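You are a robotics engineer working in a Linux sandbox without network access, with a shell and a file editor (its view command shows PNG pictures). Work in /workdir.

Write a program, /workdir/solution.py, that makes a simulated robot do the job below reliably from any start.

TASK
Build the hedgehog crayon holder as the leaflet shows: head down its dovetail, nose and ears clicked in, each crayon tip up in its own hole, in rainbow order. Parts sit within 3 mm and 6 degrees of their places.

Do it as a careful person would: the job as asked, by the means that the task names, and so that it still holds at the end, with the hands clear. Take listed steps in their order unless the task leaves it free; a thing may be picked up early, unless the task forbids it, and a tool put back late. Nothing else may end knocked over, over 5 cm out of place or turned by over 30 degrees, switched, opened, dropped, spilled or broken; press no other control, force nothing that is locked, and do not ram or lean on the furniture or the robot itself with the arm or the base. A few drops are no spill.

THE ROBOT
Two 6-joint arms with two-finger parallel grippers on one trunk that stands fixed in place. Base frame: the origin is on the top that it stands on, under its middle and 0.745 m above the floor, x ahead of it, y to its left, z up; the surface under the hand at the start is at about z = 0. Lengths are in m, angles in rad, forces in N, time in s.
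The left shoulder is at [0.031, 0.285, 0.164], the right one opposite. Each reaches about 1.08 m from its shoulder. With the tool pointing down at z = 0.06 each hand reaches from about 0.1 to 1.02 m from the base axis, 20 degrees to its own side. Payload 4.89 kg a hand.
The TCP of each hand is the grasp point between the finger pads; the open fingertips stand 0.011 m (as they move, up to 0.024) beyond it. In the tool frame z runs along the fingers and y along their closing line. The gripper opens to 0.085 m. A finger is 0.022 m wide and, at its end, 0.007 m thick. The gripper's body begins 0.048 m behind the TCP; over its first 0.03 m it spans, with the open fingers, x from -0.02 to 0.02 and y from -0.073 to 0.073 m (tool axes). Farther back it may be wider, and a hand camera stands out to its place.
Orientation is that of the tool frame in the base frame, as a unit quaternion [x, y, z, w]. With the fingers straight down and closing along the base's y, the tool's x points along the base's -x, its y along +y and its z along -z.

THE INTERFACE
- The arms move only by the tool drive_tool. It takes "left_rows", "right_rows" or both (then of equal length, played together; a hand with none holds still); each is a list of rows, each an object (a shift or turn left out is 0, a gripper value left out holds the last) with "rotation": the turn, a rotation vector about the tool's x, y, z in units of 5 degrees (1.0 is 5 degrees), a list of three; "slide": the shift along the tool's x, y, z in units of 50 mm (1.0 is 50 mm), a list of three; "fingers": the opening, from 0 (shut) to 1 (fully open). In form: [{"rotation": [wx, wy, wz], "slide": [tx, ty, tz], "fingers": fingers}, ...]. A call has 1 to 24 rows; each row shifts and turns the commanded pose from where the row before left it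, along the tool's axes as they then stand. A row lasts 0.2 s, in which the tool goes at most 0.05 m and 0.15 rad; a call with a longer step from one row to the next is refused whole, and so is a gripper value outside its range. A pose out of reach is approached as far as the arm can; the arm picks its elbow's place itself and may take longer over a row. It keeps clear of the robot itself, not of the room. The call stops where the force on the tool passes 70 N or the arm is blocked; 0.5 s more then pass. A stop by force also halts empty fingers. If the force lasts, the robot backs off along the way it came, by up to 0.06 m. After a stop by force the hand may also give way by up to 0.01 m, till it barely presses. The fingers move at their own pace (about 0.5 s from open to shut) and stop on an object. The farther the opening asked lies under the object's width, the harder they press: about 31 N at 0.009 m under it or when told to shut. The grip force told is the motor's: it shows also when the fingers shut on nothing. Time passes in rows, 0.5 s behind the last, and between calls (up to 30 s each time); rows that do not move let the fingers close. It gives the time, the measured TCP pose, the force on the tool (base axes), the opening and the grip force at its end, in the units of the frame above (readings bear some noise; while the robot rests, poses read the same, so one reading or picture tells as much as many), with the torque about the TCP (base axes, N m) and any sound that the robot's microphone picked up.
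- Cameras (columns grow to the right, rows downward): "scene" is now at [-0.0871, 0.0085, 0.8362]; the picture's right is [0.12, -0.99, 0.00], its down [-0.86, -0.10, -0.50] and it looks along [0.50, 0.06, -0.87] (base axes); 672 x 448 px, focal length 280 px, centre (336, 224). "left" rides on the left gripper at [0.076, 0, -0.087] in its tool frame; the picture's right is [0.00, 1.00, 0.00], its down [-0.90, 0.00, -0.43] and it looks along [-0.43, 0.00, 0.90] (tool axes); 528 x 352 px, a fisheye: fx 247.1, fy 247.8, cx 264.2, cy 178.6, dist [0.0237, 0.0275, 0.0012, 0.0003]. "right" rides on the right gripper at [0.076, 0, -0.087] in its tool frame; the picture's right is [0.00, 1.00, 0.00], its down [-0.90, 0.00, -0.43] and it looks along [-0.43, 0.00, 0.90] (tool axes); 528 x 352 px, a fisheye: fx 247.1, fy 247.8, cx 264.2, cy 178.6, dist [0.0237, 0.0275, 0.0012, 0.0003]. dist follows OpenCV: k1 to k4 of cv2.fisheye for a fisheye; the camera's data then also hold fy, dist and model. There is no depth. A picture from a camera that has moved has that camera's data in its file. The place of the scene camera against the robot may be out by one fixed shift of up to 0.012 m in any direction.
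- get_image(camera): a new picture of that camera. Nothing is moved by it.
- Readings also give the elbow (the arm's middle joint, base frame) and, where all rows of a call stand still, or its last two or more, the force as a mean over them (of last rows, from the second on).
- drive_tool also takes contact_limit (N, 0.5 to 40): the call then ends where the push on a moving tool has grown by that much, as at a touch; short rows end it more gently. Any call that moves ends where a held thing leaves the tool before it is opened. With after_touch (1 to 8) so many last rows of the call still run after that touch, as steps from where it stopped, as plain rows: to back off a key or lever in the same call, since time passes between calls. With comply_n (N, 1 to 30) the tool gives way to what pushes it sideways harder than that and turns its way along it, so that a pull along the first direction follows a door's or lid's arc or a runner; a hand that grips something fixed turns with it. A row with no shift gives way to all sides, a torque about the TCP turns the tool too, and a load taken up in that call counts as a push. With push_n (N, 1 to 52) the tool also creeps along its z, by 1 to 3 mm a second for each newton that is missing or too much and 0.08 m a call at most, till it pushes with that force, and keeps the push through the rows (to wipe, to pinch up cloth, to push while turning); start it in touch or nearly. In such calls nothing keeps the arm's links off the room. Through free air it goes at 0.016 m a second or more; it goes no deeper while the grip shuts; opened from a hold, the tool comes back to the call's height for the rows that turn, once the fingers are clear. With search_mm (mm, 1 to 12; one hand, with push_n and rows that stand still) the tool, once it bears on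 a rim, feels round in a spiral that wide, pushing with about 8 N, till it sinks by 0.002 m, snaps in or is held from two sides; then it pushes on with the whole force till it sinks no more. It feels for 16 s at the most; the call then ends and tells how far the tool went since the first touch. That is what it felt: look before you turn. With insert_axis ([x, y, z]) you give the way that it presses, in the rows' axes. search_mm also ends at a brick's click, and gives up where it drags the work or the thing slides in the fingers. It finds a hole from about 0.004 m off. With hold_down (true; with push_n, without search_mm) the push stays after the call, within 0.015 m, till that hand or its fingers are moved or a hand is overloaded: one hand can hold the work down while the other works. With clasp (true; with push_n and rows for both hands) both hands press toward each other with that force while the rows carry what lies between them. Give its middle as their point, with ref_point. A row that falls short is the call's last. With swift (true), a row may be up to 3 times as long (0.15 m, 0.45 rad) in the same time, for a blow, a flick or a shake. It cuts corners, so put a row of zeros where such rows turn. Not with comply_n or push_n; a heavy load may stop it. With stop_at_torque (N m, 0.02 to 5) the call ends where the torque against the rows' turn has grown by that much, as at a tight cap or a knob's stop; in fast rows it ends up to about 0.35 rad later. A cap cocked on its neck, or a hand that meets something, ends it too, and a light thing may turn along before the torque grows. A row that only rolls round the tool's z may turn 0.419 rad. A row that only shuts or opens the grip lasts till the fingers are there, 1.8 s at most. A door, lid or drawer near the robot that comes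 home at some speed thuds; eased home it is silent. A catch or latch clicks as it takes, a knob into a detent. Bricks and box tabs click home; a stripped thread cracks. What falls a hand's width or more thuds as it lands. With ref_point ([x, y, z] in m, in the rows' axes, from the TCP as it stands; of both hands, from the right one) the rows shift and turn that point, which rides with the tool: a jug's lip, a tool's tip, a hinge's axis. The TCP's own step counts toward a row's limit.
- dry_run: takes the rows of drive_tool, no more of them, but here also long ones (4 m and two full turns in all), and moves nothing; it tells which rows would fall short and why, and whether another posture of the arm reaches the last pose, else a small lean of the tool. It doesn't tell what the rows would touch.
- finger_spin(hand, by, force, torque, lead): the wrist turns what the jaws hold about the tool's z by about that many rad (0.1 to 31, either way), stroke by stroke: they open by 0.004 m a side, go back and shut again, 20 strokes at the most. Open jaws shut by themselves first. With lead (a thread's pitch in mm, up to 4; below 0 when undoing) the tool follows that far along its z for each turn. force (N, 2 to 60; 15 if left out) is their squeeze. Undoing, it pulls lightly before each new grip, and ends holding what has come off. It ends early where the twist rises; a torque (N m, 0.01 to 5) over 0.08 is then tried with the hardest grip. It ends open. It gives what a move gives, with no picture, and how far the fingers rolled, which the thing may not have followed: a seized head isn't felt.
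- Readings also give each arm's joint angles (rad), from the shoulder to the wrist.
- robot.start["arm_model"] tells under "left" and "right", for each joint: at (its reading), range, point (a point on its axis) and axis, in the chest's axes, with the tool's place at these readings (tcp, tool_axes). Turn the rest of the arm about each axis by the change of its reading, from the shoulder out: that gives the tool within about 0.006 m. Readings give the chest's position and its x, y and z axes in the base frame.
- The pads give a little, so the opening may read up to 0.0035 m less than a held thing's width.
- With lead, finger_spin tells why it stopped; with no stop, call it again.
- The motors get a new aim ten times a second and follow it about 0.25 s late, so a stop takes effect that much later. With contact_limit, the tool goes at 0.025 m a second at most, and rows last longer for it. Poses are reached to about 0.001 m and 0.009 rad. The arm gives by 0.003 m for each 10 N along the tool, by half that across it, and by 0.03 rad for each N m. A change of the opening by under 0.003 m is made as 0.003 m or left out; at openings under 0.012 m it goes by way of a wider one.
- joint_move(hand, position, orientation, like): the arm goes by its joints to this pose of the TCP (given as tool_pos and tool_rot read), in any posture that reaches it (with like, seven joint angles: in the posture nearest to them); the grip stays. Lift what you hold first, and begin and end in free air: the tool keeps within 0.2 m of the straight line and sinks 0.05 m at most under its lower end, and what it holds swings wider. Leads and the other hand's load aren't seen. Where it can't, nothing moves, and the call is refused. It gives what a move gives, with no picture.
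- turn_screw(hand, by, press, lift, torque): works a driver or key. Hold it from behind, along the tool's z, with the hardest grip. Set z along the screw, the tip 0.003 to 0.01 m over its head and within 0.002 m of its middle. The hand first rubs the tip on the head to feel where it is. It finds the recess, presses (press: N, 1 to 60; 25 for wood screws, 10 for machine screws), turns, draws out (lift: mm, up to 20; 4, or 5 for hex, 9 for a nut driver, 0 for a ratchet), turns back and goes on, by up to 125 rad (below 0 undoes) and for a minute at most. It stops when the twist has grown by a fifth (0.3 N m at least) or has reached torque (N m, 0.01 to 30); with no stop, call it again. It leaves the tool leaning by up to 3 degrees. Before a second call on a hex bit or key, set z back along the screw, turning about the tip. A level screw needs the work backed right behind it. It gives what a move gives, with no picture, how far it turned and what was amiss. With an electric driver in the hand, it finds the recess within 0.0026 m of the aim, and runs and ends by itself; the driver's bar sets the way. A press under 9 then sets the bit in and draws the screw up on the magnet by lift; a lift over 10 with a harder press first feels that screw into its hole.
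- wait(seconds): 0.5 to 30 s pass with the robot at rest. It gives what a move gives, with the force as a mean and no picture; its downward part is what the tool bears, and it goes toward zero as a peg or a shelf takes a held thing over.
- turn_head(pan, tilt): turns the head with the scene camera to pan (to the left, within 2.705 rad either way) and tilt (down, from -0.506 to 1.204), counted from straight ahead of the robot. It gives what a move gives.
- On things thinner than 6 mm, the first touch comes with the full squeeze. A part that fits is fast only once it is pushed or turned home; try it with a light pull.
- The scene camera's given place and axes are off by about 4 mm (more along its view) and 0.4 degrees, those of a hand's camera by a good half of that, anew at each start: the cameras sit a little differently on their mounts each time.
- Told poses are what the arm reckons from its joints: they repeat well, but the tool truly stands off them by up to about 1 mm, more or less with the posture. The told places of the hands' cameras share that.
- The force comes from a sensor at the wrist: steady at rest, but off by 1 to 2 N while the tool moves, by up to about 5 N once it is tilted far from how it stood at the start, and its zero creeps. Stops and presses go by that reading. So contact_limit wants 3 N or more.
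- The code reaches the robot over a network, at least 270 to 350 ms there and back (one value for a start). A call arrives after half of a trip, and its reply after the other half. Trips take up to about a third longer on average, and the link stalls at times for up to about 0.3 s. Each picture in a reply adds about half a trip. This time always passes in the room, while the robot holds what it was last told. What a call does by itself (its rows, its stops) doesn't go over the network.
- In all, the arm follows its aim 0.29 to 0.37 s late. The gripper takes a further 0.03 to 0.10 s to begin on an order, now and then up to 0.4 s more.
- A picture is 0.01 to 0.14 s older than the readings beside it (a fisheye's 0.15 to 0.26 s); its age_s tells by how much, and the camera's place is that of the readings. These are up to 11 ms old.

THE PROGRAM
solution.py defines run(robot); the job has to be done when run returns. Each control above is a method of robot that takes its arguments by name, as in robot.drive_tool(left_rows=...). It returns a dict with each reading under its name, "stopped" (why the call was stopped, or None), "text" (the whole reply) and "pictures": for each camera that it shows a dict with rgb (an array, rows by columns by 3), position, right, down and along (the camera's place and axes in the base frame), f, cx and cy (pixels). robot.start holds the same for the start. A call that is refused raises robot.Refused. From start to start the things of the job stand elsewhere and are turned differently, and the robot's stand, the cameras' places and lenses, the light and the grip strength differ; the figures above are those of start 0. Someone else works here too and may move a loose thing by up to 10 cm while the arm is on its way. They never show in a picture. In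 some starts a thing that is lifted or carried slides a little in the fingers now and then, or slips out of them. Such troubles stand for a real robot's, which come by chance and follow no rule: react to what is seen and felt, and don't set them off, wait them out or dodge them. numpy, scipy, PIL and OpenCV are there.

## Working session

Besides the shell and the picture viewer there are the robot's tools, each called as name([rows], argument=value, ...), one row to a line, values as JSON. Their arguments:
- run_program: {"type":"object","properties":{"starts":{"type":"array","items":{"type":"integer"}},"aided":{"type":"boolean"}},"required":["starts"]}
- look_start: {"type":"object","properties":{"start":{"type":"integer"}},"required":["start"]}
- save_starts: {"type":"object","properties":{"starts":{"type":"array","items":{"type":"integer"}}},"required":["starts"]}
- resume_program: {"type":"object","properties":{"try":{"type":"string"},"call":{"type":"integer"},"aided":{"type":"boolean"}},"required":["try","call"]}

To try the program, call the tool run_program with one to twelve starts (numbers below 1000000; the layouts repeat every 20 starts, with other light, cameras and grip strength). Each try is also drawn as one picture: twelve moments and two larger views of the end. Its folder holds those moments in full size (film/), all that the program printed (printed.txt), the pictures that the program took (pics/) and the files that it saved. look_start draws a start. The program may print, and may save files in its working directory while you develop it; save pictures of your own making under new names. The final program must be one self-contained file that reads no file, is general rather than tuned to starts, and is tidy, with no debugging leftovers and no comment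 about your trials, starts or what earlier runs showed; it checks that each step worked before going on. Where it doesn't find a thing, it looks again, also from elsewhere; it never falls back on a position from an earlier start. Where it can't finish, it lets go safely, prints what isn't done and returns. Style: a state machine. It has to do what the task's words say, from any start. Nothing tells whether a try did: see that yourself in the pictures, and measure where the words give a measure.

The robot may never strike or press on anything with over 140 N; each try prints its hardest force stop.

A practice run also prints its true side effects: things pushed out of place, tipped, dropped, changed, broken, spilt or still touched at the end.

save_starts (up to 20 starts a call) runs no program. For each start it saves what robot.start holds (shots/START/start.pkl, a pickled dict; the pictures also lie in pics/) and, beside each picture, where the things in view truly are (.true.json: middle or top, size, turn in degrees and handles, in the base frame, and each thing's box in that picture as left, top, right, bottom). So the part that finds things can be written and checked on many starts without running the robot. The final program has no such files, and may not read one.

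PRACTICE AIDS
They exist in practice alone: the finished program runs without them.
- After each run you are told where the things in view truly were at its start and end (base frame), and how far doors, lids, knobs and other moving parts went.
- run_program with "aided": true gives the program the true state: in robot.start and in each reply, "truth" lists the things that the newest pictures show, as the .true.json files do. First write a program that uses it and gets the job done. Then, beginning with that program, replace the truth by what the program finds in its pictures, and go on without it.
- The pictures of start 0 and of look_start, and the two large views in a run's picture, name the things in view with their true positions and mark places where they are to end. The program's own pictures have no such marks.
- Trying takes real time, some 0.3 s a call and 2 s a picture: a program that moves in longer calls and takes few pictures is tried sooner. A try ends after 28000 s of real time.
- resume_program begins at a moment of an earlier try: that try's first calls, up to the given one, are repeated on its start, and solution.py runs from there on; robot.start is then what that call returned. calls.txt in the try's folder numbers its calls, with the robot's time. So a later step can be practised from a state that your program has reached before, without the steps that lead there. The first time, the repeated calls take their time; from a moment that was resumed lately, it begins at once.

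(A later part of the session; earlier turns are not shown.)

```bash
cd /workdir; cat src/10_math.py src/15_kit.py src/20_view.py src/30_find.py
```

```text
"""Builds the hedgehog crayon holder: head, nose, ears, then the crayons.

The parts are found with the hand cameras by fitting models of their shapes to
the pictures. Every grasp is planned against these models, and every step is
checked by touch and by sight before the state machine goes on.
"""
import itertools
import math

import cv2
import numpy as np
from scipy.optimize import least_squares, linear_sum_assignment
from scipy.spatial import ConvexHull, cKDTree
from scipy.spatial.distance import cdist
from scipy.spatial.transform import Rotation

MM = 1e-3
DEG = math.pi / 180
UP = np.array([0.0, 0.0, 1.0])


# ---------------------------------------------------------------- poses (4 x 4)

def unit(v):
    v = np.asarray(v, float)
    return v / np.maximum(np.linalg.norm(v, axis=-1, keepdims=True), 1e-12)


def frame(rotation=None, position=(0, 0, 0)):
    pose = np.eye(4)
    pose[:3, :3] = np.eye(3) if rotation is None else rotation
    pose[:3, 3] = position
    return pose


def shift(x=0.0, y=0.0, z=0.0):
    return frame(None, (x, y, z))


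def turn(x=0.0, y=0.0, z=0.0):
    """The pose that turns by the rotation vector (x, y, z)."""
    return frame(cv2.Rodrigues(np.array([x, y, z], float))[0])


def inverse(pose):
    return frame(pose[:3, :3].T, -pose[:3, :3].T @ pose[:3, 3])


def carry(pose, points):
    return np.asarray(points) @ pose[:3, :3].T + pose[:3, 3]


def rotation_vector(pose):
    return Rotation.from_matrix(pose[:3, :3]).as_rotvec()


def swing(axis):
    """The shortest rotation vector that takes the vertical to this axis."""
    across = np.cross(UP, axis)
    return unit(across) * math.atan2(np.linalg.norm(across), axis[2])


def level(yaw):
    return np.array([math.cos(yaw), math.sin(yaw), 0.0])


def wrapped(radians):
    return (radians + math.pi) % (2 * math.pi) - math.pi


def heading(vector):
    return math.atan2(vector[1], vector[0])


def pointing(axis, position):
    """The pose at this position that has its z along the axis and its y level."""
    return shift(*position) @ turn(z=heading(axis)) @ turn(y=angle(axis, UP))


def gap(a, b):
    return float(np.linalg.norm(a[:3, 3] - b[:3, 3]))


def angle(a, b):
    return math.acos(np.clip(unit(a) @ unit(b), -1, 1))


# ---------------------------------------------------------------- the kit's shapes

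class Shape:
    """Convex lumps and dark spots (x, y, z, normal, radius), given in millimetres.

    A spot with a zero normal is a ball.
    """

    def __init__(self, lumps, spots=(), spacing=3.0):
        self.lumps = [np.asarray(lump, float) * MM for lump in lumps]
        self.spots = [(np.array(s[:3]) * MM, unit(s[3:6]), s[6] * MM) for s in spots]
        self.skins = [surface(lump, spacing * MM) for lump in self.lumps]
        self.skin = np.concatenate(self.skins)
        self.middle = self.skin.mean(axis=0)


class Thing:
    """A shape with its believed pose (None while it is not found); its z under `sunk` is in a hole."""

    def __init__(self, name, shape, pose=None):
        self.name, self.shape, self.pose = name, shape, pose
        self.spots = list(shape.spots)
        self.sunk = -1.0

    @property
    def middle(self):
        return carry(self.pose, self.shape.middle)

    def is_seen(self, score, sights):
        return score > 0.4


def surface(corners, spacing):
    """Points about this far apart all over a convex lump."""
    points = [corners]
    for a, b, c in corners[ConvexHull(corners).simplices]:
        n = math.ceil(np.linalg.norm([b - a, c - a, c - b], axis=1).max() / spacing * 1.5)
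        u, v = np.mgrid[:n + 1, :n + 1].reshape(2, -1, 1) / n
        points.append((a + u * (b - a) + v * (c - a))[(u + v)[:, 0] < 1.001])
    points = np.concatenate(points)
    return points[np.unique(np.round(points / spacing), axis=0, return_index=True)[1]]


def block(x, y, z):
    return np.array(list(itertools.product(x, y, z)), float)


def lathe(*profile):
    """A body of revolution about z from (height, radius) pairs."""
    around = np.arange(32) * math.pi / 16
    return [(r * math.cos(a), r * math.sin(a), z) for z, r in profile for a in around]


def mirrored(points):
    return [(x, side * y, z) for x, y, z in points for side in (1, -1)]


def dome():
    """The hedgehog's body: an ellipsoid, cut flat underneath and in front."""
    points = []
    for t in np.linspace(math.acos(51.5 / 90), math.pi - 0.02, 36):
        s = math.sin(t)
        low = -math.asin(min(1.0, 10 / (48 * s)))
        points += [(90 * math.cos(t) - 51.5, 56 * s * math.cos(u), 10 + 48 * s * math.sin(u))
                   for u in np.linspace(low, math.pi - low, 36)]
    return points


# Body and head share one frame: on the board, under the mouth of the dovetail,
# x towards the snout and y to the hedgehog's left.
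# Crayon holes from head to tail: x, y and z of the rim, and the lean towards the tail.
CRAYON_HOLES = [(-30.85, 18.5, 52.5, -9.0), (-60.5, 18.5, 53.75, 1.3),
                (-89.2, 17.55, 49.8, 12.0), (-115.95, 15.55, 39.5, 23.8)]
HOLE_SPLAY = 14 * DEG
HOLE_DEPTH = 22 * MM
# The leaflet's order: colour, side of the hedgehog, hole.
CRAYON_PLAN = [("pink", -1, 3), ("purple", -1, 2), ("blue", -1, 1), ("teal", -1, 0),
               ("green", 1, 3), ("yellow", 1, 2), ("orange", 1, 1), ("red", 1, 0)]
CRAYON_HUES = {"red": 0, "orange": 18, "yellow": 45, "green": 109, "teal": 182, "blue": 222,
               "purple": 265, "pink": 335}
PEG_HOLES = {"nose": (56.5, 0.0, 16.1), "left ear": (11.1, 13.65, 40.0),
             "right ear": (11.1, -13.65, 40.0)}
STEM_LENGTH = 10.5 * MM
KNOB_LENGTH = 15.5 * MM
KNOB_RADIUS = 7.2 * MM
CRAYON_LENGTH = 88 * MM
CRAYON_RADIUS = 7 * MM
BOARD_TOP = 9 * MM
BOARD_HALF = np.array([155, 370]) * MM
BOARD_RIM = np.array([(*(BOARD_HALF + 1 * MM) * corner, 0) for along in np.linspace(-1, 1, 301) for side in (1, -1)
                      for corner in ((along, side), (side, along))])
RACK_DEPTH = 17 * MM
RACK_HOLES = [(x * MM, y * MM) for x in (65, -35) for y in (-156, -202, -248, -294)]

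BODY = Shape([dome()], [
    (x, side * y, z, (x + 51.5) / 90 ** 2, side * y / 56 ** 2, (z - 10) / 48 ** 2, 7.6)
    for _, side, hole in CRAYON_PLAN for x, y, z, _ in [CRAYON_HOLES[hole]]], spacing=4)
HEAD = Shape(
    [mirrored([(x, y, z) for x in (0.2, 21.8) for y, z in ((25, 0), (27, 5), (27, 35), (23, 40))]
              + [(44, 12, 0), (44, 14, 5), (44, 14, 17), (44, 4, 23.5)]),
     mirrored([(x, y, z) for x in (39, 60) for y, z in ((9.5, 0), (11.4, 4), (11.4, 11), (7.5, 16))]
              + [(66.5, 5, 0), (66.5, 7, 4), (66.5, 7, 9), (66.5, 3, 13.5)]),
     mirrored([(x, y, z) for x, y in ((0.2, 6.9), (-9.9, 11)) for z in (9.5, 40)])],
    [(*hole, 0, 0, 1, 3.5) for hole in PEG_HOLES.values()]
    + [(32.5, side * 9.55, 32.7, 0, 0, 0, 2.6) for side in (1, -1)])
# A peg's frame is at its shoulder with z towards the knob; a crayon's at its foot.
PEG = Shape([lathe((0, 6.7), (0.6, 7.2), (9.5, 7.2), (12, 6.5), (14, 4.8), (15.2, 2.6), (15.5, 0.5)),
             lathe((-10.5, 2.6), (-9.8, 3.3), (0, 3.3))], spacing=2)
CRAYON = Shape([lathe((0, 6.5), (0.6, 7), (73, 7)), lathe((73, 5.8), (88, 1.8))])
RACKS = Shape([block(x, (-308, -142), (0, 17)) for x in ((51, 78), (-50, -24))]
              + [block((-40.5, -20.5), (142.5, 258.5), (0, 12))])
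LEAFLET = Shape([[(x, y + side, z) for side in (-30, 30) for x, z in ((0, 0), (193, 0), (147, 265))]
                 for y in range(-180, 181, 60)], spacing=8)
STAND = Shape([np.add(lathe((0, radius), (height, radius)), (x, y, 0)) for x, y, radius, height in (
    (0, 0, 25, 200), (60, 420, 78, 100), (60, -420, 78, 100))], spacing=10)


# ---------------------------------------------------------------- the gripper's shape

WRIST_TO_TCP = 0.242
FINGER_HALF = 11 * MM
FULL_OPENING = 85 * MM


def fingertip(width):
    """How far the fingertips stand beyond the TCP at this opening."""
    return math.sqrt(57.5 ** 2 - (width / MM / 2 - 5.6) ** 2) * MM - 33 * MM


def gripper_boxes(width):
    """Rows of (low corner, high corner, room wanted) for the half of the hand at y > 0."""
    w, tip = width / MM / 2, fingertip(width) / MM
    return np.array([
        (-11, w, tip - 19, 11, w + 7.5, tip, 0),
        (-11, w, tip - 38, 11, w + 13, tip - 19, 1),
        (-14, w, tip - 58, 14, w + 32, tip - 38, 2),
        (-20, 0, -100, 20, max(62, w + 31), -44, 4),
        (-42, 0, -150, 42, 42, -76, 6),
        (0, 0, -135, 100, 25, -72, 8)]) * MM


# ---------------------------------------------------------------- pictures

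class View:
    """A picture from a hand camera; `mount` corrects the camera's told place."""

    def __init__(self, camera, picture, mount, tool, width):
        self.camera = camera
        self.image = picture["rgb"].astype(np.float32)
        u, _, vt = np.linalg.svd(np.array([picture[k] for k in ("right", "down", "along")]).T)
        self.told = frame(u @ vt, picture["position"])
        self.focal = np.array([picture["f"], picture["fy"]])
        self.centre = np.array([picture["cx"], picture["cy"]])
        self.lens = np.r_[np.asarray(picture["dist"], float)[::-1], 1.0]
        self.tool = tool
        self.remount(mount)
        self.free = self.outside_of_hand(width)

    def remount(self, mount):
        self.pose = self.told @ shift(*mount[:3]) @ turn(*mount[3:])
        self.eye = self.pose[:3, 3]

    def project(self, points):
        local = (np.asarray(points) - self.eye) @ self.pose[:3, :3]
        radius = np.hypot(local[..., 0], local[..., 1]) + 1e-12
        off_axis = np.minimum(np.arctan2(radius, local[..., 2]), 1.6)
        bent = off_axis * np.polyval(self.lens, off_axis ** 2)
        return local[..., :2] * (bent / radius)[..., None] * self.focal + self.centre

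    def colours(self, pixels):
        pixels = np.asarray(pixels, np.float32)
        return cv2.remap(self.image, pixels.reshape(len(pixels), -1, 2), None, cv2.INTER_CUBIC,
                         borderMode=cv2.BORDER_REPLICATE).reshape(*pixels.shape[:-1], 3)

    def outside_of_hand(self, width):
        free = np.zeros(self.image.shape[:2], np.uint8)
        cv2.circle(free, tuple(self.centre.astype(int).tolist()), 278, 1, -1)
        for box in gripper_boxes(width)[:4]:
            for side in (1, -1):
                corners = block(*(np.linspace(a, b, 4) for a, b in zip(box[:3], box[3:6])))
                self.paint(free, carry(self.tool, corners * (1, side, 1)), 0)
        return cv2.erode(free, np.ones((3, 3), np.uint8), iterations=2,
                         borderType=cv2.BORDER_CONSTANT, borderValue=0)

    def paint(self, mask, points, value):
        cv2.fillConvexPoly(mask, cv2.convexHull(np.round(self.project(points)).astype(np.int32)), value)

    def mask(self, hiding, depth=np.inf):
        """Where neither the hand nor a part of these things nearer than `depth` is in the way."""
        free = np.ones_like(self.free)
        for thing in hiding:
            for skin in thing.shape.skins:
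                points = carry(thing.pose, skin)
                points = points[np.linalg.norm(points - self.eye, axis=1) < depth]
                points = points[unit(points - self.eye) @ self.pose[:3, 2] > 0.3]
                if len(points):
                    self.paint(free, points, 0)
        return cv2.erode(free, np.ones((3, 3), np.uint8)) & self.free


def inside(mask, pixels):
    column = np.clip(np.round(pixels[..., 0]).astype(int), 0, mask.shape[1] - 1)
    row = np.clip(np.round(pixels[..., 1]).astype(int), 0, mask.shape[0] - 1)
    return mask[row, column] > 0


# ---------------------------------------------------------------- searching the pictures

class Chart:
    """A level grid onto which views are redrawn, so that they can be searched together."""

    CELL = 1.25 * MM

    def __init__(self, sights, middle, half):
        cells = np.ceil(2 * np.broadcast_to(half, 2) / self.CELL).astype(int)
        self.grid = np.asarray(middle)[:2] - half + self.CELL * np.moveaxis(np.indices(cells), 0, -1)
        self.sights = sights

    def points(self, height):
        return np.dstack([self.grid, np.broadcast_to(height, self.grid.shape[:2])])

    def votes(self, height, sights):
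        """In how many of the sights' masks each cell lies at this height."""
        points = self.points(height)
        return np.float32(sum(inside(mask, view.project(points)) for view, mask in sights))

    def peak(self, layer):
        """The middle of the layer's largest patch."""
        layer = cv2.GaussianBlur(np.float32(layer), (0, 0), 0.02 / self.CELL)
        return self.grid[np.unravel_index(layer.argmax(), layer.shape)]

    def layer(self, height, measure):
        """A measure of the colours at this height; near and steep views count most."""
        points = self.points(height)
        total, weights = 0.0, 3.0
        for view, mask in self.sights:
            pixels = view.project(points)
            ray = points - view.eye
            weight = inside(mask, pixels) * ray[..., 2] ** 2 / np.sum(ray ** 2, axis=-1) ** 2
            total += weight * measure(view.colours(pixels))
            weights += weight
        return (total / weights).astype(np.float32)

    def search(self, probes, yaws, floor, least, allowed=True):
        """The pose on the floor at which the probes (layer, x, y) have their highest mean."""
        best, pose = least, None
        for yaw in yaws:
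            offsets = carry(turn(z=yaw), [(x, y, 0) for _, x, y in probes]) / self.CELL
            total = sum(slid(layer, *offset[:2]) for (layer, _, _), offset in zip(probes, offsets))
            total = np.where(allowed, total / len(probes), -np.inf)
            cell = np.unravel_index(total.argmax(), total.shape)
            if total[cell] > best:
                best, pose = total[cell], shift(*self.grid[cell], floor) @ turn(z=yaw)
        return pose


def slid(layer, rows, columns):
    return cv2.warpAffine(layer, np.array([[1.0, 0, -columns], [0, 1.0, -rows]]), layer.shape[::-1],
                          flags=cv2.INTER_NEAREST)


def coolness(colours):
    """High on the mat and on paper, low on wood."""
    blurred = cv2.GaussianBlur(colours, (0, 0), 1.5)
    return np.clip((blurred[..., 2] + 5) / (blurred[..., 0] + 5), 0.6, 1.0) - 0.8


def darkness(radius, powers, most):
    """A measure, up to `most`, of how much darker a disc is than nearly all of the ring around it.

    The powers of red, green and blue say what counts as dark.
    """
    cells = radius / Chart.CELL

    def measure(colours):
        grey = np.exp(np.log(cv2.GaussianBlur(colours, (0, 0), 0.7).clip(0) + 10) @ np.float32(powers))
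        core, soft = (cv2.GaussianBlur(grey, (0, 0), cells * share) for share in (0.5, 0.25))
        ring = np.sort([slid(soft, 1.7 * cells * math.cos(a), 1.7 * cells * math.sin(a))
                        for a in np.arange(8) * math.pi / 4], axis=0)[2]
        return np.clip(1 - core / (ring + 1e-3), 0, most)
    return measure


def search_board(chart):
    cool = chart.layer(BOARD_TOP / 2, coolness)
    probes = []
    for layer, half in ((cool, BOARD_HALF - 4 * MM), (-cool, BOARD_HALF + 4 * MM)):
        for along, side in itertools.product(np.linspace(-0.9, 0.9, 7), (1, -1)):
            probes += [(layer, *(half * (along, side))), (layer, *(half * (side, along)))]
    return chart.search(probes, np.arange(-15, 16) * DEG, BOARD_TOP, 0.04)


def search_leaflet(chart, board):
    """The leaflet's foot is a pale edge on the table beyond the board."""
    cool = chart.layer(0.0, coolness)
    probes = [(sign * cool, sign * 4 * MM, y * MM) for y in range(-200, 201, 40) for sign in (1, -1)]
    probes += [(-cool, 6 * MM, side * y * MM) for y in (216, 230, 250) for side in (1, -1)]
    beyond = (chart.grid - board[:2, 3]) @ board[:2, 0] - BOARD_HALF[0]
    return chart.search(probes, np.arange(-15, 16) * DEG, 0.0, 0.04, (beyond > 0.005) & (beyond < 0.15))


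def search_spots(chart, spots):
    """The pose on the board of the thing that has these dark spots."""
    layers, probes = {}, []
    for (x, y, z), _, radius in spots:
        key = (round(z / (4 * MM)), radius)
        if key not in layers:
            layers[key] = chart.layer(BOARD_TOP + z, darkness(radius, (1, 0, 0), 0.5))
        probes.append((layers[key], x, y))
    return chart.search(probes, np.arange(0, 360, 3) * DEG, BOARD_TOP, 0.18)


def search_wood(chart, board):
    """The middle of the largest patch of bare wood on the board."""
    local = carry(inverse(board), chart.points(BOARD_TOP))
    on_board = np.all(np.abs(local[..., :2]) < BOARD_HALF - 10 * MM, axis=-1)
    return np.r_[chart.peak((chart.layer(BOARD_TOP + 0.025, coolness) < -0.04) & on_board), BOARD_TOP]


def search_knobs(chart, room, blanks):
    """Places on the floor that look like a peg's knob; those that have drawn a blank come later."""
    height = cv2.GaussianBlur(room.floor(chart.points(0.0)), (0, 0), 8) + KNOB_RADIUS
    layer = cv2.GaussianBlur(chart.layer(height, darkness(KNOB_RADIUS, (-1.5, 2.5, 0), 1.0)), (0, 0), 1.5)
    peaks = (layer == cv2.dilate(layer, np.ones((9, 9), np.uint8))) & (layer > 0.16)
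    knobs = chart.points(height)[peaks]
    failures = np.sum(cdist(knobs, np.reshape(blanks, (-1, 3))) < 0.015, axis=1)
    return knobs[np.argsort(-layer[peaks] * 0.7 ** failures)]


def colour_error(colours, name):
    """How far hue and saturation are from those of this crayon, the more so if another one's are nearer."""
    colours = np.asarray(colours, np.float32)
    hsv = cv2.cvtColor(colours.clip(1).reshape(-1, 1, 3), cv2.COLOR_RGB2HSV).reshape(colours.shape)
    seen = hsv[..., 1] * np.exp(1j * DEG * hsv[..., 0])
    errors = {crayon: np.abs(seen - (0.5 if crayon == "pink" else 0.8) * np.exp(1j * DEG * hue))
              for crayon, hue in CRAYON_HUES.items()}
    return 3 * errors[name] - 2 * np.min(list(errors.values()), axis=0)


def colour_at(points, sights):
    """The usual colour that is seen at these points."""
    samples = [np.zeros((1, 3))]
    for view, mask in sights:
        pixels = view.project(points)
        samples.append(view.colours(pixels)[inside(mask, pixels)])
    return np.median(np.concatenate(samples), axis=0)


def search_colour(chart, name):
    """For each slope, the pose of a rod from the floor up that most views show in a crayon's colour."""
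    sights = [(view, mask * (colour_error(view.image, name) < 0.25)) for view, mask in chart.sights]
    near = Chart(sights, chart.peak(sum(chart.votes(z, sights) ** 2 for z in (0.012, 0.035, 0.06))), 0.1)
    lengths, poses = np.linspace(0.004, 0.084, 9), []
    for height, slope in itertools.product((0.013, 0.029), np.arange(0, 91, 15) * DEG):
        probes = [(near.votes(height + s * math.sin(slope), sights), s * math.cos(slope), 0) for s in lengths]
        pose = near.search(probes, np.arange(0, 360, 6) * DEG, height, 0.7)
        if pose is not None:
            poses.append(pose @ turn(y=math.pi / 2 - slope))
    return poses
```

```bash
cd /workdir; cat src/32_fit.py src/40_arm.py
```

```text
# ---------------------------------------------------------------- fitting shapes to pictures

LEVEL = (3, 3, 0, 0, 0, 3)     # the leeway of a thing that can only slide about, in base axes
LOOSE = (3, 3, 3, 10, 10, 10)


def outline(view, thing, step):
    """Points of the thing on its outline in this view, their pixels and the outline's normals."""
    eye = carry(inverse(thing.pose), view.eye)
    axes = turn(*swing(unit(thing.shape.middle - eye)))[:3, :3]

    def flat(points):
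        local = (points - eye) @ axes
        return local[:, :2] / np.maximum(local[:, 2:], 1e-3) * view.focal[0]

    rings = [lump[cv2.convexHull(flat(lump).astype(np.float32), returnPoints=False).ravel()]
             for lump in thing.shape.lumps]
    rings = [np.r_[ring, ring[:1]] for ring in rings]
    pairs = []
    for ring in rings:
        length = np.r_[0, np.cumsum(np.linalg.norm(np.diff(flat(ring), axis=0), axis=1))]
        at = np.arange(step / 2, length[-1], max(step, length[-1] / 150))
        pair = np.array([np.array([np.interp(at + nudge, length, c) for c in ring.T]).T
                         for nudge in (0, -0.4, 0.4)])
        for other in rings:
            if other is not ring:
                corners = flat(other)
                outward = unit(np.diff(corners, axis=0))[:, ::-1] * (1, -1)
                beyond = np.sum((flat(pair[0])[:, None] - corners[:-1]) * outward, axis=-1)
                pair = pair[:, beyond.max(axis=1) > 1]
        pairs.append(pair)
    pairs = np.concatenate(pairs, axis=1)
    pairs = pairs[:, pairs[0, :, 2] > thing.sunk + 1 * MM]
    pixels = view.project(carry(thing.pose, pairs))
    return pairs[0], pixels[0], unit(pixels[2] - pixels[1])[:, ::-1] * (1, -1)


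def nearest_edges(view, pixels, normals, span):
    """How far along each normal the clearest edge lies, and how clear it is (0 to 1)."""
    steps = np.arange(-span - 1, span + 1.01, 0.25)
    lines = pixels[:, None] + normals[:, None] * steps[:, None]
    sideways = normals[:, None, ::-1] * (0.7, -0.7)
    profile = sum(view.colours(lines + k * sideways) for k in (-1, 0, 1)) / 3
    slope = np.linalg.norm(profile[:, 6:] - profile[:, :-6], axis=-1)
    slope /= np.linalg.norm(profile.mean(axis=1), axis=-1)[:, None] + 40
    steps, rows = steps[3:-3], np.arange(len(pixels))
    peak = np.argmax(slope * np.exp(-0.5 * (steps / span) ** 2), axis=1)
    for _ in range(3):
        peak = np.clip(peak, 1, len(steps) - 2)
        before, top, after = (slope[rows, peak + k] for k in (-1, 0, 1))
        summit = steps[peak] + 0.125 * np.clip((before - after) / np.minimum(before - 2 * top + after, -1e-9), -2, 2)
        peak += (after > top).astype(int) - (before > top)
    return summit, np.minimum(top / 0.2, 1)


def spot_rim(view, pose, spot, free):
    """A spot's pixel and its rim around that, or None if the view has no plain sight of it."""
    centre, normal, radius = spot
    sight = unit(carry(inverse(pose), view.eye) - centre)
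    facing = normal if normal.any() else sight
    middle = view.project(carry(pose, centre))
    rim = view.project(carry(pose @ shift(*centre) @ turn(*swing(facing)), lathe((0, radius)))) - middle
    plain = facing @ sight > 0.7 and sight[2] > 0.2 and inside(free, middle + 1.3 * rim).all()
    return (middle, rim) if plain else None


def spot_centre(view, middle, rim, span):
    """The pixel at the middle of the dark spot that has this rim, or None."""
    size = np.linalg.norm(rim, axis=1)
    around = np.round(middle).astype(int) + np.mgrid[-span:span + 1, -span:span + 1].reshape(2, -1).T
    core, ring = (view.colours(around[:, None] + share * rim[::4])[..., 0] for share in (0.5, 1.6))
    darker = 1 - (core.mean(axis=1) + 10) / (np.sort(ring, axis=1)[:, 1] + 10)
    middle = around[darker.argmax()].astype(float)
    shares = np.linspace(0, 1.8, 37)
    for _ in range(3):
        profile = view.colours(middle + rim[:, None] * shares[:, None])[..., 0]
        level = (np.quantile(profile[:, :12], 0.3) + profile[:, 24:].max(axis=1, keepdims=True)) / 2
        index = np.argmax(profile[:, 8:] > level, axis=1) + 8
        low, high = (profile[np.arange(len(rim)), index + k] for k in (-1, 0))
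        reach = (shares[index] - 0.05 * np.clip((high - level[:, 0]) / (high - low + 1e-6), 0, 1)) * size
        design = np.c_[unit(rim), size]
        weight = np.ones(len(rim))
        for _ in range(3):
            solution = np.linalg.lstsq(design * weight[:, None], reach * weight, rcond=None)[0]
            misfit = np.abs(design @ solution - reach)
            weight = 1 / np.hypot(1, misfit / 0.3)
        middle += np.clip(solution[:2], -2, 2)
    plain = darker.max() > 0.3 and 0.65 < solution[2] < 1.35 and np.median(misfit) < 0.2 + 0.03 * size.mean()
    return middle if plain else None


def fit(thing, sights, leeway, reach=4 * MM, mount=None):
    """Moves the thing until its outline and spots match the views; returns how well (0 to 1).

    `leeway` is the likely error of its pose, in mm along and degrees about its own axes, and
    `reach` how far to look for its edges. A `mount` is that of the views, and is corrected too.
    """
    sigma = np.r_[np.multiply(leeway, [MM] * 3 + [DEG] * 3), [3 * MM] * 3, [0.5 * DEG] * 3]
    moving = np.flatnonzero(np.r_[leeway, [mount is not None] * 6])
    axes = frame(None if leeway == LEVEL else thing.pose[:3, :3], thing.middle)
    start, state, values = inverse(axes) @ thing.pose, np.zeros(12), np.zeros(len(moving))

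    def place(values):
        state[moving] = values * sigma[moving]
        thing.pose = axes @ shift(*state[:3]) @ turn(*state[3:6]) @ start
        if mount is not None:
            mount[:] = state[6:]
            for view, _ in sights:
                view.remount(mount)

    def misfits(values, marks, scale):
        place(values)
        errors = np.concatenate(
            [weights * np.sum((view.project(carry(thing.pose, points)) - pixels) * normals, axis=1)
             for view, points, pixels, normals, weights in marks])
        return np.r_[errors * np.sqrt(2 / (1 + np.hypot(1, errors / scale))), 0.3 * values]

    for share in (1, 0.6, 0.3, 0):
        marks, matched, sought = [], 0.0, 0.0
        for view, free in sights:
            span = max(2, round(share * reach * view.focal[0] / np.linalg.norm(thing.middle - view.eye)))
            points, pixels, normals = outline(view, thing, 1.5)
            shown = inside(free, pixels)
            sought += max(shown.sum(), 0.4 * len(shown))
            if shown.any():
                points, pixels, normals = points[shown], pixels[shown], normals[shown]
                offsets, clarity = nearest_edges(view, pixels, normals, span)
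                matched += clarity @ np.exp(-0.5 * offsets ** 2)
                marks.append((view, points, pixels + normals * offsets[:, None], normals,
                              clarity * (0.1 if thing.shape.spots else 0.4)))
            for spot in thing.spots:
                rim = spot_rim(view, thing.pose, spot, free)
                pixel = rim and spot_centre(view, *rim, span)
                sought += 20 * bool(rim)
                if pixel is not None:
                    matched += 20
                    marks.append((view, spot[0], pixel, np.eye(2), 1.0))
        if not marks:
            return 0.0
        values = least_squares(misfits, values, args=(marks, 0.25 + share), max_nfev=6).x
        place(values)
    return matched / sought


def best_fit(shape, poses, sights, leeway, reach=4 * MM):
    """How well the shape fits from the best of these poses on, and the pose that it ends in."""
    things = [Thing("guess", shape, pose) for pose in poses]
    while things:
        scores = {thing: fit(thing, sights, leeway, reach) for thing in things}
        things = sorted(things, key=scores.get, reverse=True)[:len(things) // 3]
    best = max(scores, key=scores.get)
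    return scores[best], best.pose


# ---------------------------------------------------------------- the arms

class Trouble(Exception):
    """A step went wrong in a way that a fresh look and another try may mend."""


class Room:
    """What a hand must keep clear of: the given things, the board and the table."""

    def __init__(self, things, board):
        skins = [carry(t.pose, t.shape.skin) for t in things if t.pose is not None]
        self.points = np.concatenate(skins + [[10 * UP] if board is None else carry(board, BOARD_RIM)])
        self.tree = cKDTree(self.points)
        self.board = board

    def floor(self, points):
        if self.board is None:
            return np.full(np.shape(points)[:-1], BOARD_TOP)
        local = carry(inverse(self.board), points)[..., :2]
        return BOARD_TOP * np.all(np.abs(local) < BOARD_HALF + 2 * MM, axis=-1)

    def distance(self, points):
        return float(self.tree.query(points, distance_upper_bound=0.12)[0].min())

    def around_hand(self, tool, width):
        """The hand's least spare room towards things, and towards the floor."""
        boxes = gripper_boxes(width)
        near = self.points[self.tree.query_ball_point(carry(tool, (0.02, 0, -0.06)), 0.16)]
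        local = carry(inverse(tool), near)
        local[:, 1] = np.abs(local[:, 1])
        beyond = np.maximum(boxes[:, None, :3] - local, local - boxes[:, None, 3:6])
        spare = np.linalg.norm(np.maximum(beyond, 0), axis=-1) + np.minimum(beyond.max(axis=-1), 0)
        corners = carry(tool, [block((b[0], b[3]), (-b[4], b[4]), (b[2], b[5])) for b in boxes])
        height = corners[..., 2] - self.floor(corners) - boxes[:, 6:]
        return float((spare - boxes[:, 6:]).min(initial=0.1)), float(height.min())


BARE_BOARD = Room([], None)


def row(twist, slide):
    return {"rotation": (twist / (5 * DEG)).tolist(), "slide": (slide / (50 * MM)).tolist()}


class Arm:
    """One arm with its hand and camera."""

    RESOLUTION = 1 * MM
    MARGIN = 0.018
    LINK_ROOM, ROBOT_ROOM = 0.06, 0.135
    ROLL_LIMIT = 2.98

    def __init__(self, robot, name):
        self.robot, self.name = robot, name
        self.reply = robot.start
        self.aim = self.pose
        self.mount = np.zeros(6)
        self.calibrated = False
        self.load = None
        self.grasp = None
        self.snapped = False
        model = robot.start["arm_model"][name]
        joints = np.array(model["point"]) + robot.start["chest position"]
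        self.base = joints[0]
        self.shoulder_offset, self.forearm_offset, self.wrist_offset = (
            (joints[i] - self.base) @ unit(model["axis"][1]) for i in (1, 4, 5))
        self.upper_arm, self.forearm = 0.425, 0.392
        self.side = math.copysign(1.0, self.base[1])
        self.rest = shift(0.40, self.side * 0.52, 0.34) @ hand(0)
        twin = self.links(self.rest).reshape(-1, 3) * (1, -1, 1)
        self.rest_of_robot = cKDTree(np.r_[twin, np.linspace(0 * UP, 0.8 * UP, 20)])

    def read(self, key):
        return self.reply[f"{self.name}_{key}"]

    @property
    def pose(self):
        return frame(Rotation.from_quat(self.read("tool_rot")).as_matrix(), self.read("tool_pos"))

    @property
    def width(self):
        return min(self.read("width"), FULL_OPENING)

    @property
    def yaw(self):
        return heading(self.aim[:3, 1]) - math.pi / 2

    # -- kinematics

    def wrist(self, position, along):
        """The wrist's centre, the axis of the elbow and the axis of the fifth joint."""
        centre = position - WRIST_TO_TCP * along
        out = centre - self.base
        bearing = heading(out) - math.asin(np.clip(self.wrist_offset / np.hypot(*out[:2]), -1, 1))
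        hinge = np.array([-math.sin(bearing), math.cos(bearing), 0.0])
        return centre, hinge, unit(np.cross(along, hinge))

    def roll(self, tool):
        fifth = self.wrist(tool[:3, 3], tool[:3, 2])[2]
        return math.atan2(fifth @ tool[:3, 1], -fifth @ tool[:3, 0])

    def rolled(self, position, along, roll):
        fifth = self.wrist(position, along)[2]
        x = np.cross(along, fifth) * -math.sin(roll) - fifth * math.cos(roll)
        return frame(np.c_[x, np.cross(along, x), along], position)

    def links(self, tool):
        """Points along each link from the arm's foot to the camera, or None if the pose is out of reach."""
        centre, hinge, fifth = self.wrist(tool[:3, 3], tool[:3, 2])
        knee = centre - 0.1 * fifth
        end = knee + (self.forearm_offset - self.wrist_offset) * hinge
        start = self.base + self.forearm_offset * hinge
        outward = np.cross(hinge, UP)
        reach = np.linalg.norm(end - start)
        if (not 0.17 < reach < 0.79 or (end - start) @ outward < 0.04
                or (centre - start) @ outward < 0.14 or abs(self.roll(tool)) > self.ROLL_LIMIT):
            return None
        lift = math.acos((reach ** 2 + self.upper_arm ** 2 - self.forearm ** 2)
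                         / (2 * reach * self.upper_arm))
        elbow = start + self.upper_arm * carry(turn(*(-lift * hinge)), unit(end - start))
        aside = (self.shoulder_offset - self.forearm_offset) * hinge
        ends = np.array([
            (self.base * (1, 1, 0), self.base), (self.base, start + 1.2 * aside), (start + aside, elbow + aside),
            (elbow, end), (end - 0.02 * unit(knee - end), knee), (knee - 0.015 * fifth, centre + 0.015 * fifth),
            (centre - 0.025 * tool[:3, 2], centre + 0.08 * tool[:3, 2]),
            carry(tool, [(0, 0, -0.14), (0, 0, -0.07)]), carry(tool, [(0, 0, -0.1), (0.08, 0, -0.1)])])
        return np.linspace(ends[:, 0], ends[:, 1], 10, axis=1)

    def fits(self, tool, room):
        """Whether the arm reaches this pose with its links clear of the room and of the robot."""
        links = self.links(tool)
        if links is None:
            return False
        inner, outer, whole_hand = (links[a:b].reshape(-1, 3) for a, b in ((0, 3), (3, 7), (6, 9)))
        return (outer[:, 2].min() > self.LINK_ROOM + BOARD_TOP and room.distance(outer) > self.LINK_ROOM
                and self.rest_of_robot.query(links)[0].min() > self.ROBOT_ROOM
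                and cdist(inner, whole_hand).min() > self.ROBOT_ROOM)

    def spare(self, tool, room, width):
        """The least spare room of the hand and its load on the way through the air."""
        spare = min(room.around_hand(tool, width))
        if self.load:
            skin = carry(tool @ self.grasp, self.load.shape.skin)
            spare = min(spare, room.distance(skin), skin[:, 2].min() - BOARD_TOP)
        return spare

    def line(self, start, goal, via=None):
        """Poses from start to goal that never wind the wrist through its stop, curving towards `via`."""
        first, last = (np.r_[t[:3, 3], swing(-t[:3, 2]), self.roll(t)] for t in (start, goal))
        middle = (first + last) / 2
        if via is not None:
            middle[:2] = via
        length = 2 * max(np.linalg.norm((middle - end)[:3]) for end in (first, last))
        count = math.ceil(max(length / 0.02, np.linalg.norm((last - first)[3:]) / 0.1, 1))
        steps = ((1 - s) ** 2 * first + 2 * s * (1 - s) * middle + s ** 2 * last
                 for s in np.linspace(0, 1, count + 1)[1:])
        return [self.rolled(x[:3], -turn(*x[3:6])[:3, 2], x[6]) for x in steps]

    def route(self, goal, room, opening):
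        """The lowest way up, across and down that keeps clear of things, or None."""
        start, widths = self.aim, (self.width, opening)
        least = [min(self.MARGIN, self.spare(end, room, width) - 1.5 * MM)
                 for end, width in zip((start, goal), widths)]
        low, high = sorted((start[2, 3], goal[2, 3]))
        heights = np.r_[np.arange(high, 0.45, 0.015), np.arange(high - 0.03, low, -0.03)]
        for via, height in itertools.product((None, (0.35, self.side * 0.25)), heights):
            over = [shift(z=max(height - end[2, 3], 0)) @ end for end in (start, goal)]
            across = self.line(*over, via)
            if all(self.spare(pose, room, width) >= self.MARGIN and self.fits(pose, room)
                   for pose in across for width in set(widths)):
                up, down = self.line(start, over[0]), self.line(over[1], goal)
                if all(self.spare(pose, room, width) >= limit
                       for leg, width, limit in zip((up, down), widths, least) for pose in leg):
                    return up, across, down
        return None

    # -- motion

    def rows(self, poses, step=0.04):
        """The rows that take the aim through these poses."""
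        rows = []
        for pose in poses:
            change = inverse(self.aim) @ pose
            twist = rotation_vector(change)
            count = math.ceil(max(gap(self.aim, pose) / step, np.linalg.norm(twist) / 0.14) - 1e-6)
            rows += [row(twist / count, carry(turn(*(-twist * i / count)), change[:3, 3] / count))
                     for i in range(count)]
            self.aim = pose
        return rows

    def drive(self, rows, **options):
        """Plays the rows; tells whether they ended at a touch."""
        for first in range(0, len(rows), 24):
            self.reply = self.robot.drive_tool(**{f"{self.name}_rows": rows[first:first + 24]}, **options)
            self.snapped |= "snap" in self.reply["text"]
            stopped = self.reply["stopped"] or ""
            if self.load:
                self.load.pose = self.pose @ self.grasp
                if "left the tool" in stopped or self.width < 5 * MM:
                    self.load, self.aim = None, self.pose
                    raise Trouble("it slipped out of the fingers")
            if "as was asked" in stopped:
                return True
            if stopped:
                self.aim = self.pose
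                raise Trouble(f"the {self.name} hand was stopped: {stopped}")
        return False

    def glide(self, rows):
        """Plays rows through free air, and takes note of an error that the arm can make good."""
        self.drive(rows + [{}])
        if np.linalg.norm(rotation_vector(inverse(self.aim) @ self.pose)) > 0.8 * DEG:
            self.aim = frame(self.pose[:3, :3], self.aim[:3, 3])
        tip = self.grasp[:3, 3] if self.load else np.zeros(3)
        error = carry(self.pose, tip) - carry(self.aim, tip)
        self.aim = shift(*np.where(np.abs(error) > 0.6 * self.RESOLUTION, error, 0)) @ self.aim
        if np.linalg.norm(error) > 8 * MM:
            raise Trouble(f"the {self.name} hand fell short of its aim")

    def move(self, goal, step=0.012):
        self.glide(self.rows([goal], step))

    def lift(self, room):
        """Raises the load, stepping aside on the way while something hangs over it."""
        def spare(tool):
            return min(self.spare(tool, room, self.width), self.MARGIN)

        def blocked(tool):
            return min(spare(shift(z=z) @ tool) for z in np.arange(0.01, 0.13, 0.01)) < spare(tool) - 1 * MM

        steps = [shift(*(0.01 * UP + swerve * level(yaw * DEG)))
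                 for swerve in (0, 0.005, 0.012) for yaw in range(0, 360, 30)]
        poses = [self.aim]
        while len(poses) < 4 or len(poses) < 10 and blocked(poses[-1]):
            poses.append(max((step @ poses[-1] for step in steps), key=spare))
        self.glide(self.rows(poses, 0.012))

    def feel(self, start, goal, step, force):
        """Moves from start to goal in short rows; tells whether it met that force on the way."""
        touched = self.drive(self.rows([start], 4 * MM) + self.rows([goal], step), contact_limit=force)
        if touched:
            way = unit(goal[:3, 3] - start[:3, 3])
            self.aim = shift(*(way * ((self.pose - goal)[:3, 3] @ way))) @ goal
        return touched

    def reaches(self, poses):
        """Asks the robot whether the arm would get through these poses."""
        poses = [self.aim] + poses[::-math.ceil(len(poses) / 24)][::-1]
        steps = [inverse(a) @ b for a, b in zip(poses, poses[1:])]
        rows = [row(rotation_vector(step), step[:3, 3]) for step in steps]
        return "fall short" not in self.robot.dry_run(**{f"{self.name}_rows": rows})["text"]

    def travel(self, goal, room, opening=None, then=()):
        """Goes to the goal through free air, setting the opening aloft; tells whether there was a way."""
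        legs = self.route(goal, room, self.width if opening is None else opening)
        if not legs or not self.reaches([*itertools.chain(*legs), *then]):
            return False
        up, across, down = (self.rows(leg) for leg in legs)
        if opening is not None and abs(opening - self.width) > 2 * MM:
            across += [{} for _ in range(4 - len(across))]
            across[0]["fingers"] = opening / FULL_OPENING
        self.glide(up + across + down)
        return True

    def set_opening(self, width):
        self.drive([{"fingers": width / FULL_OPENING}])

    def picture(self):
        picture = self.robot.get_image(camera=self.name)["pictures"][self.name]
        return View(self.name, picture, self.mount, self.pose, self.width)


HAND_DOWN = turn(y=math.pi)
CAMERA = np.array([0.076, 0.0, -0.087])


def hand(yaw, pitch=0.0):
    """A hand pointing down, leaning back towards `yaw`, with its camera on the other side."""
    return turn(z=yaw) @ turn(y=pitch) @ HAND_DOWN
```

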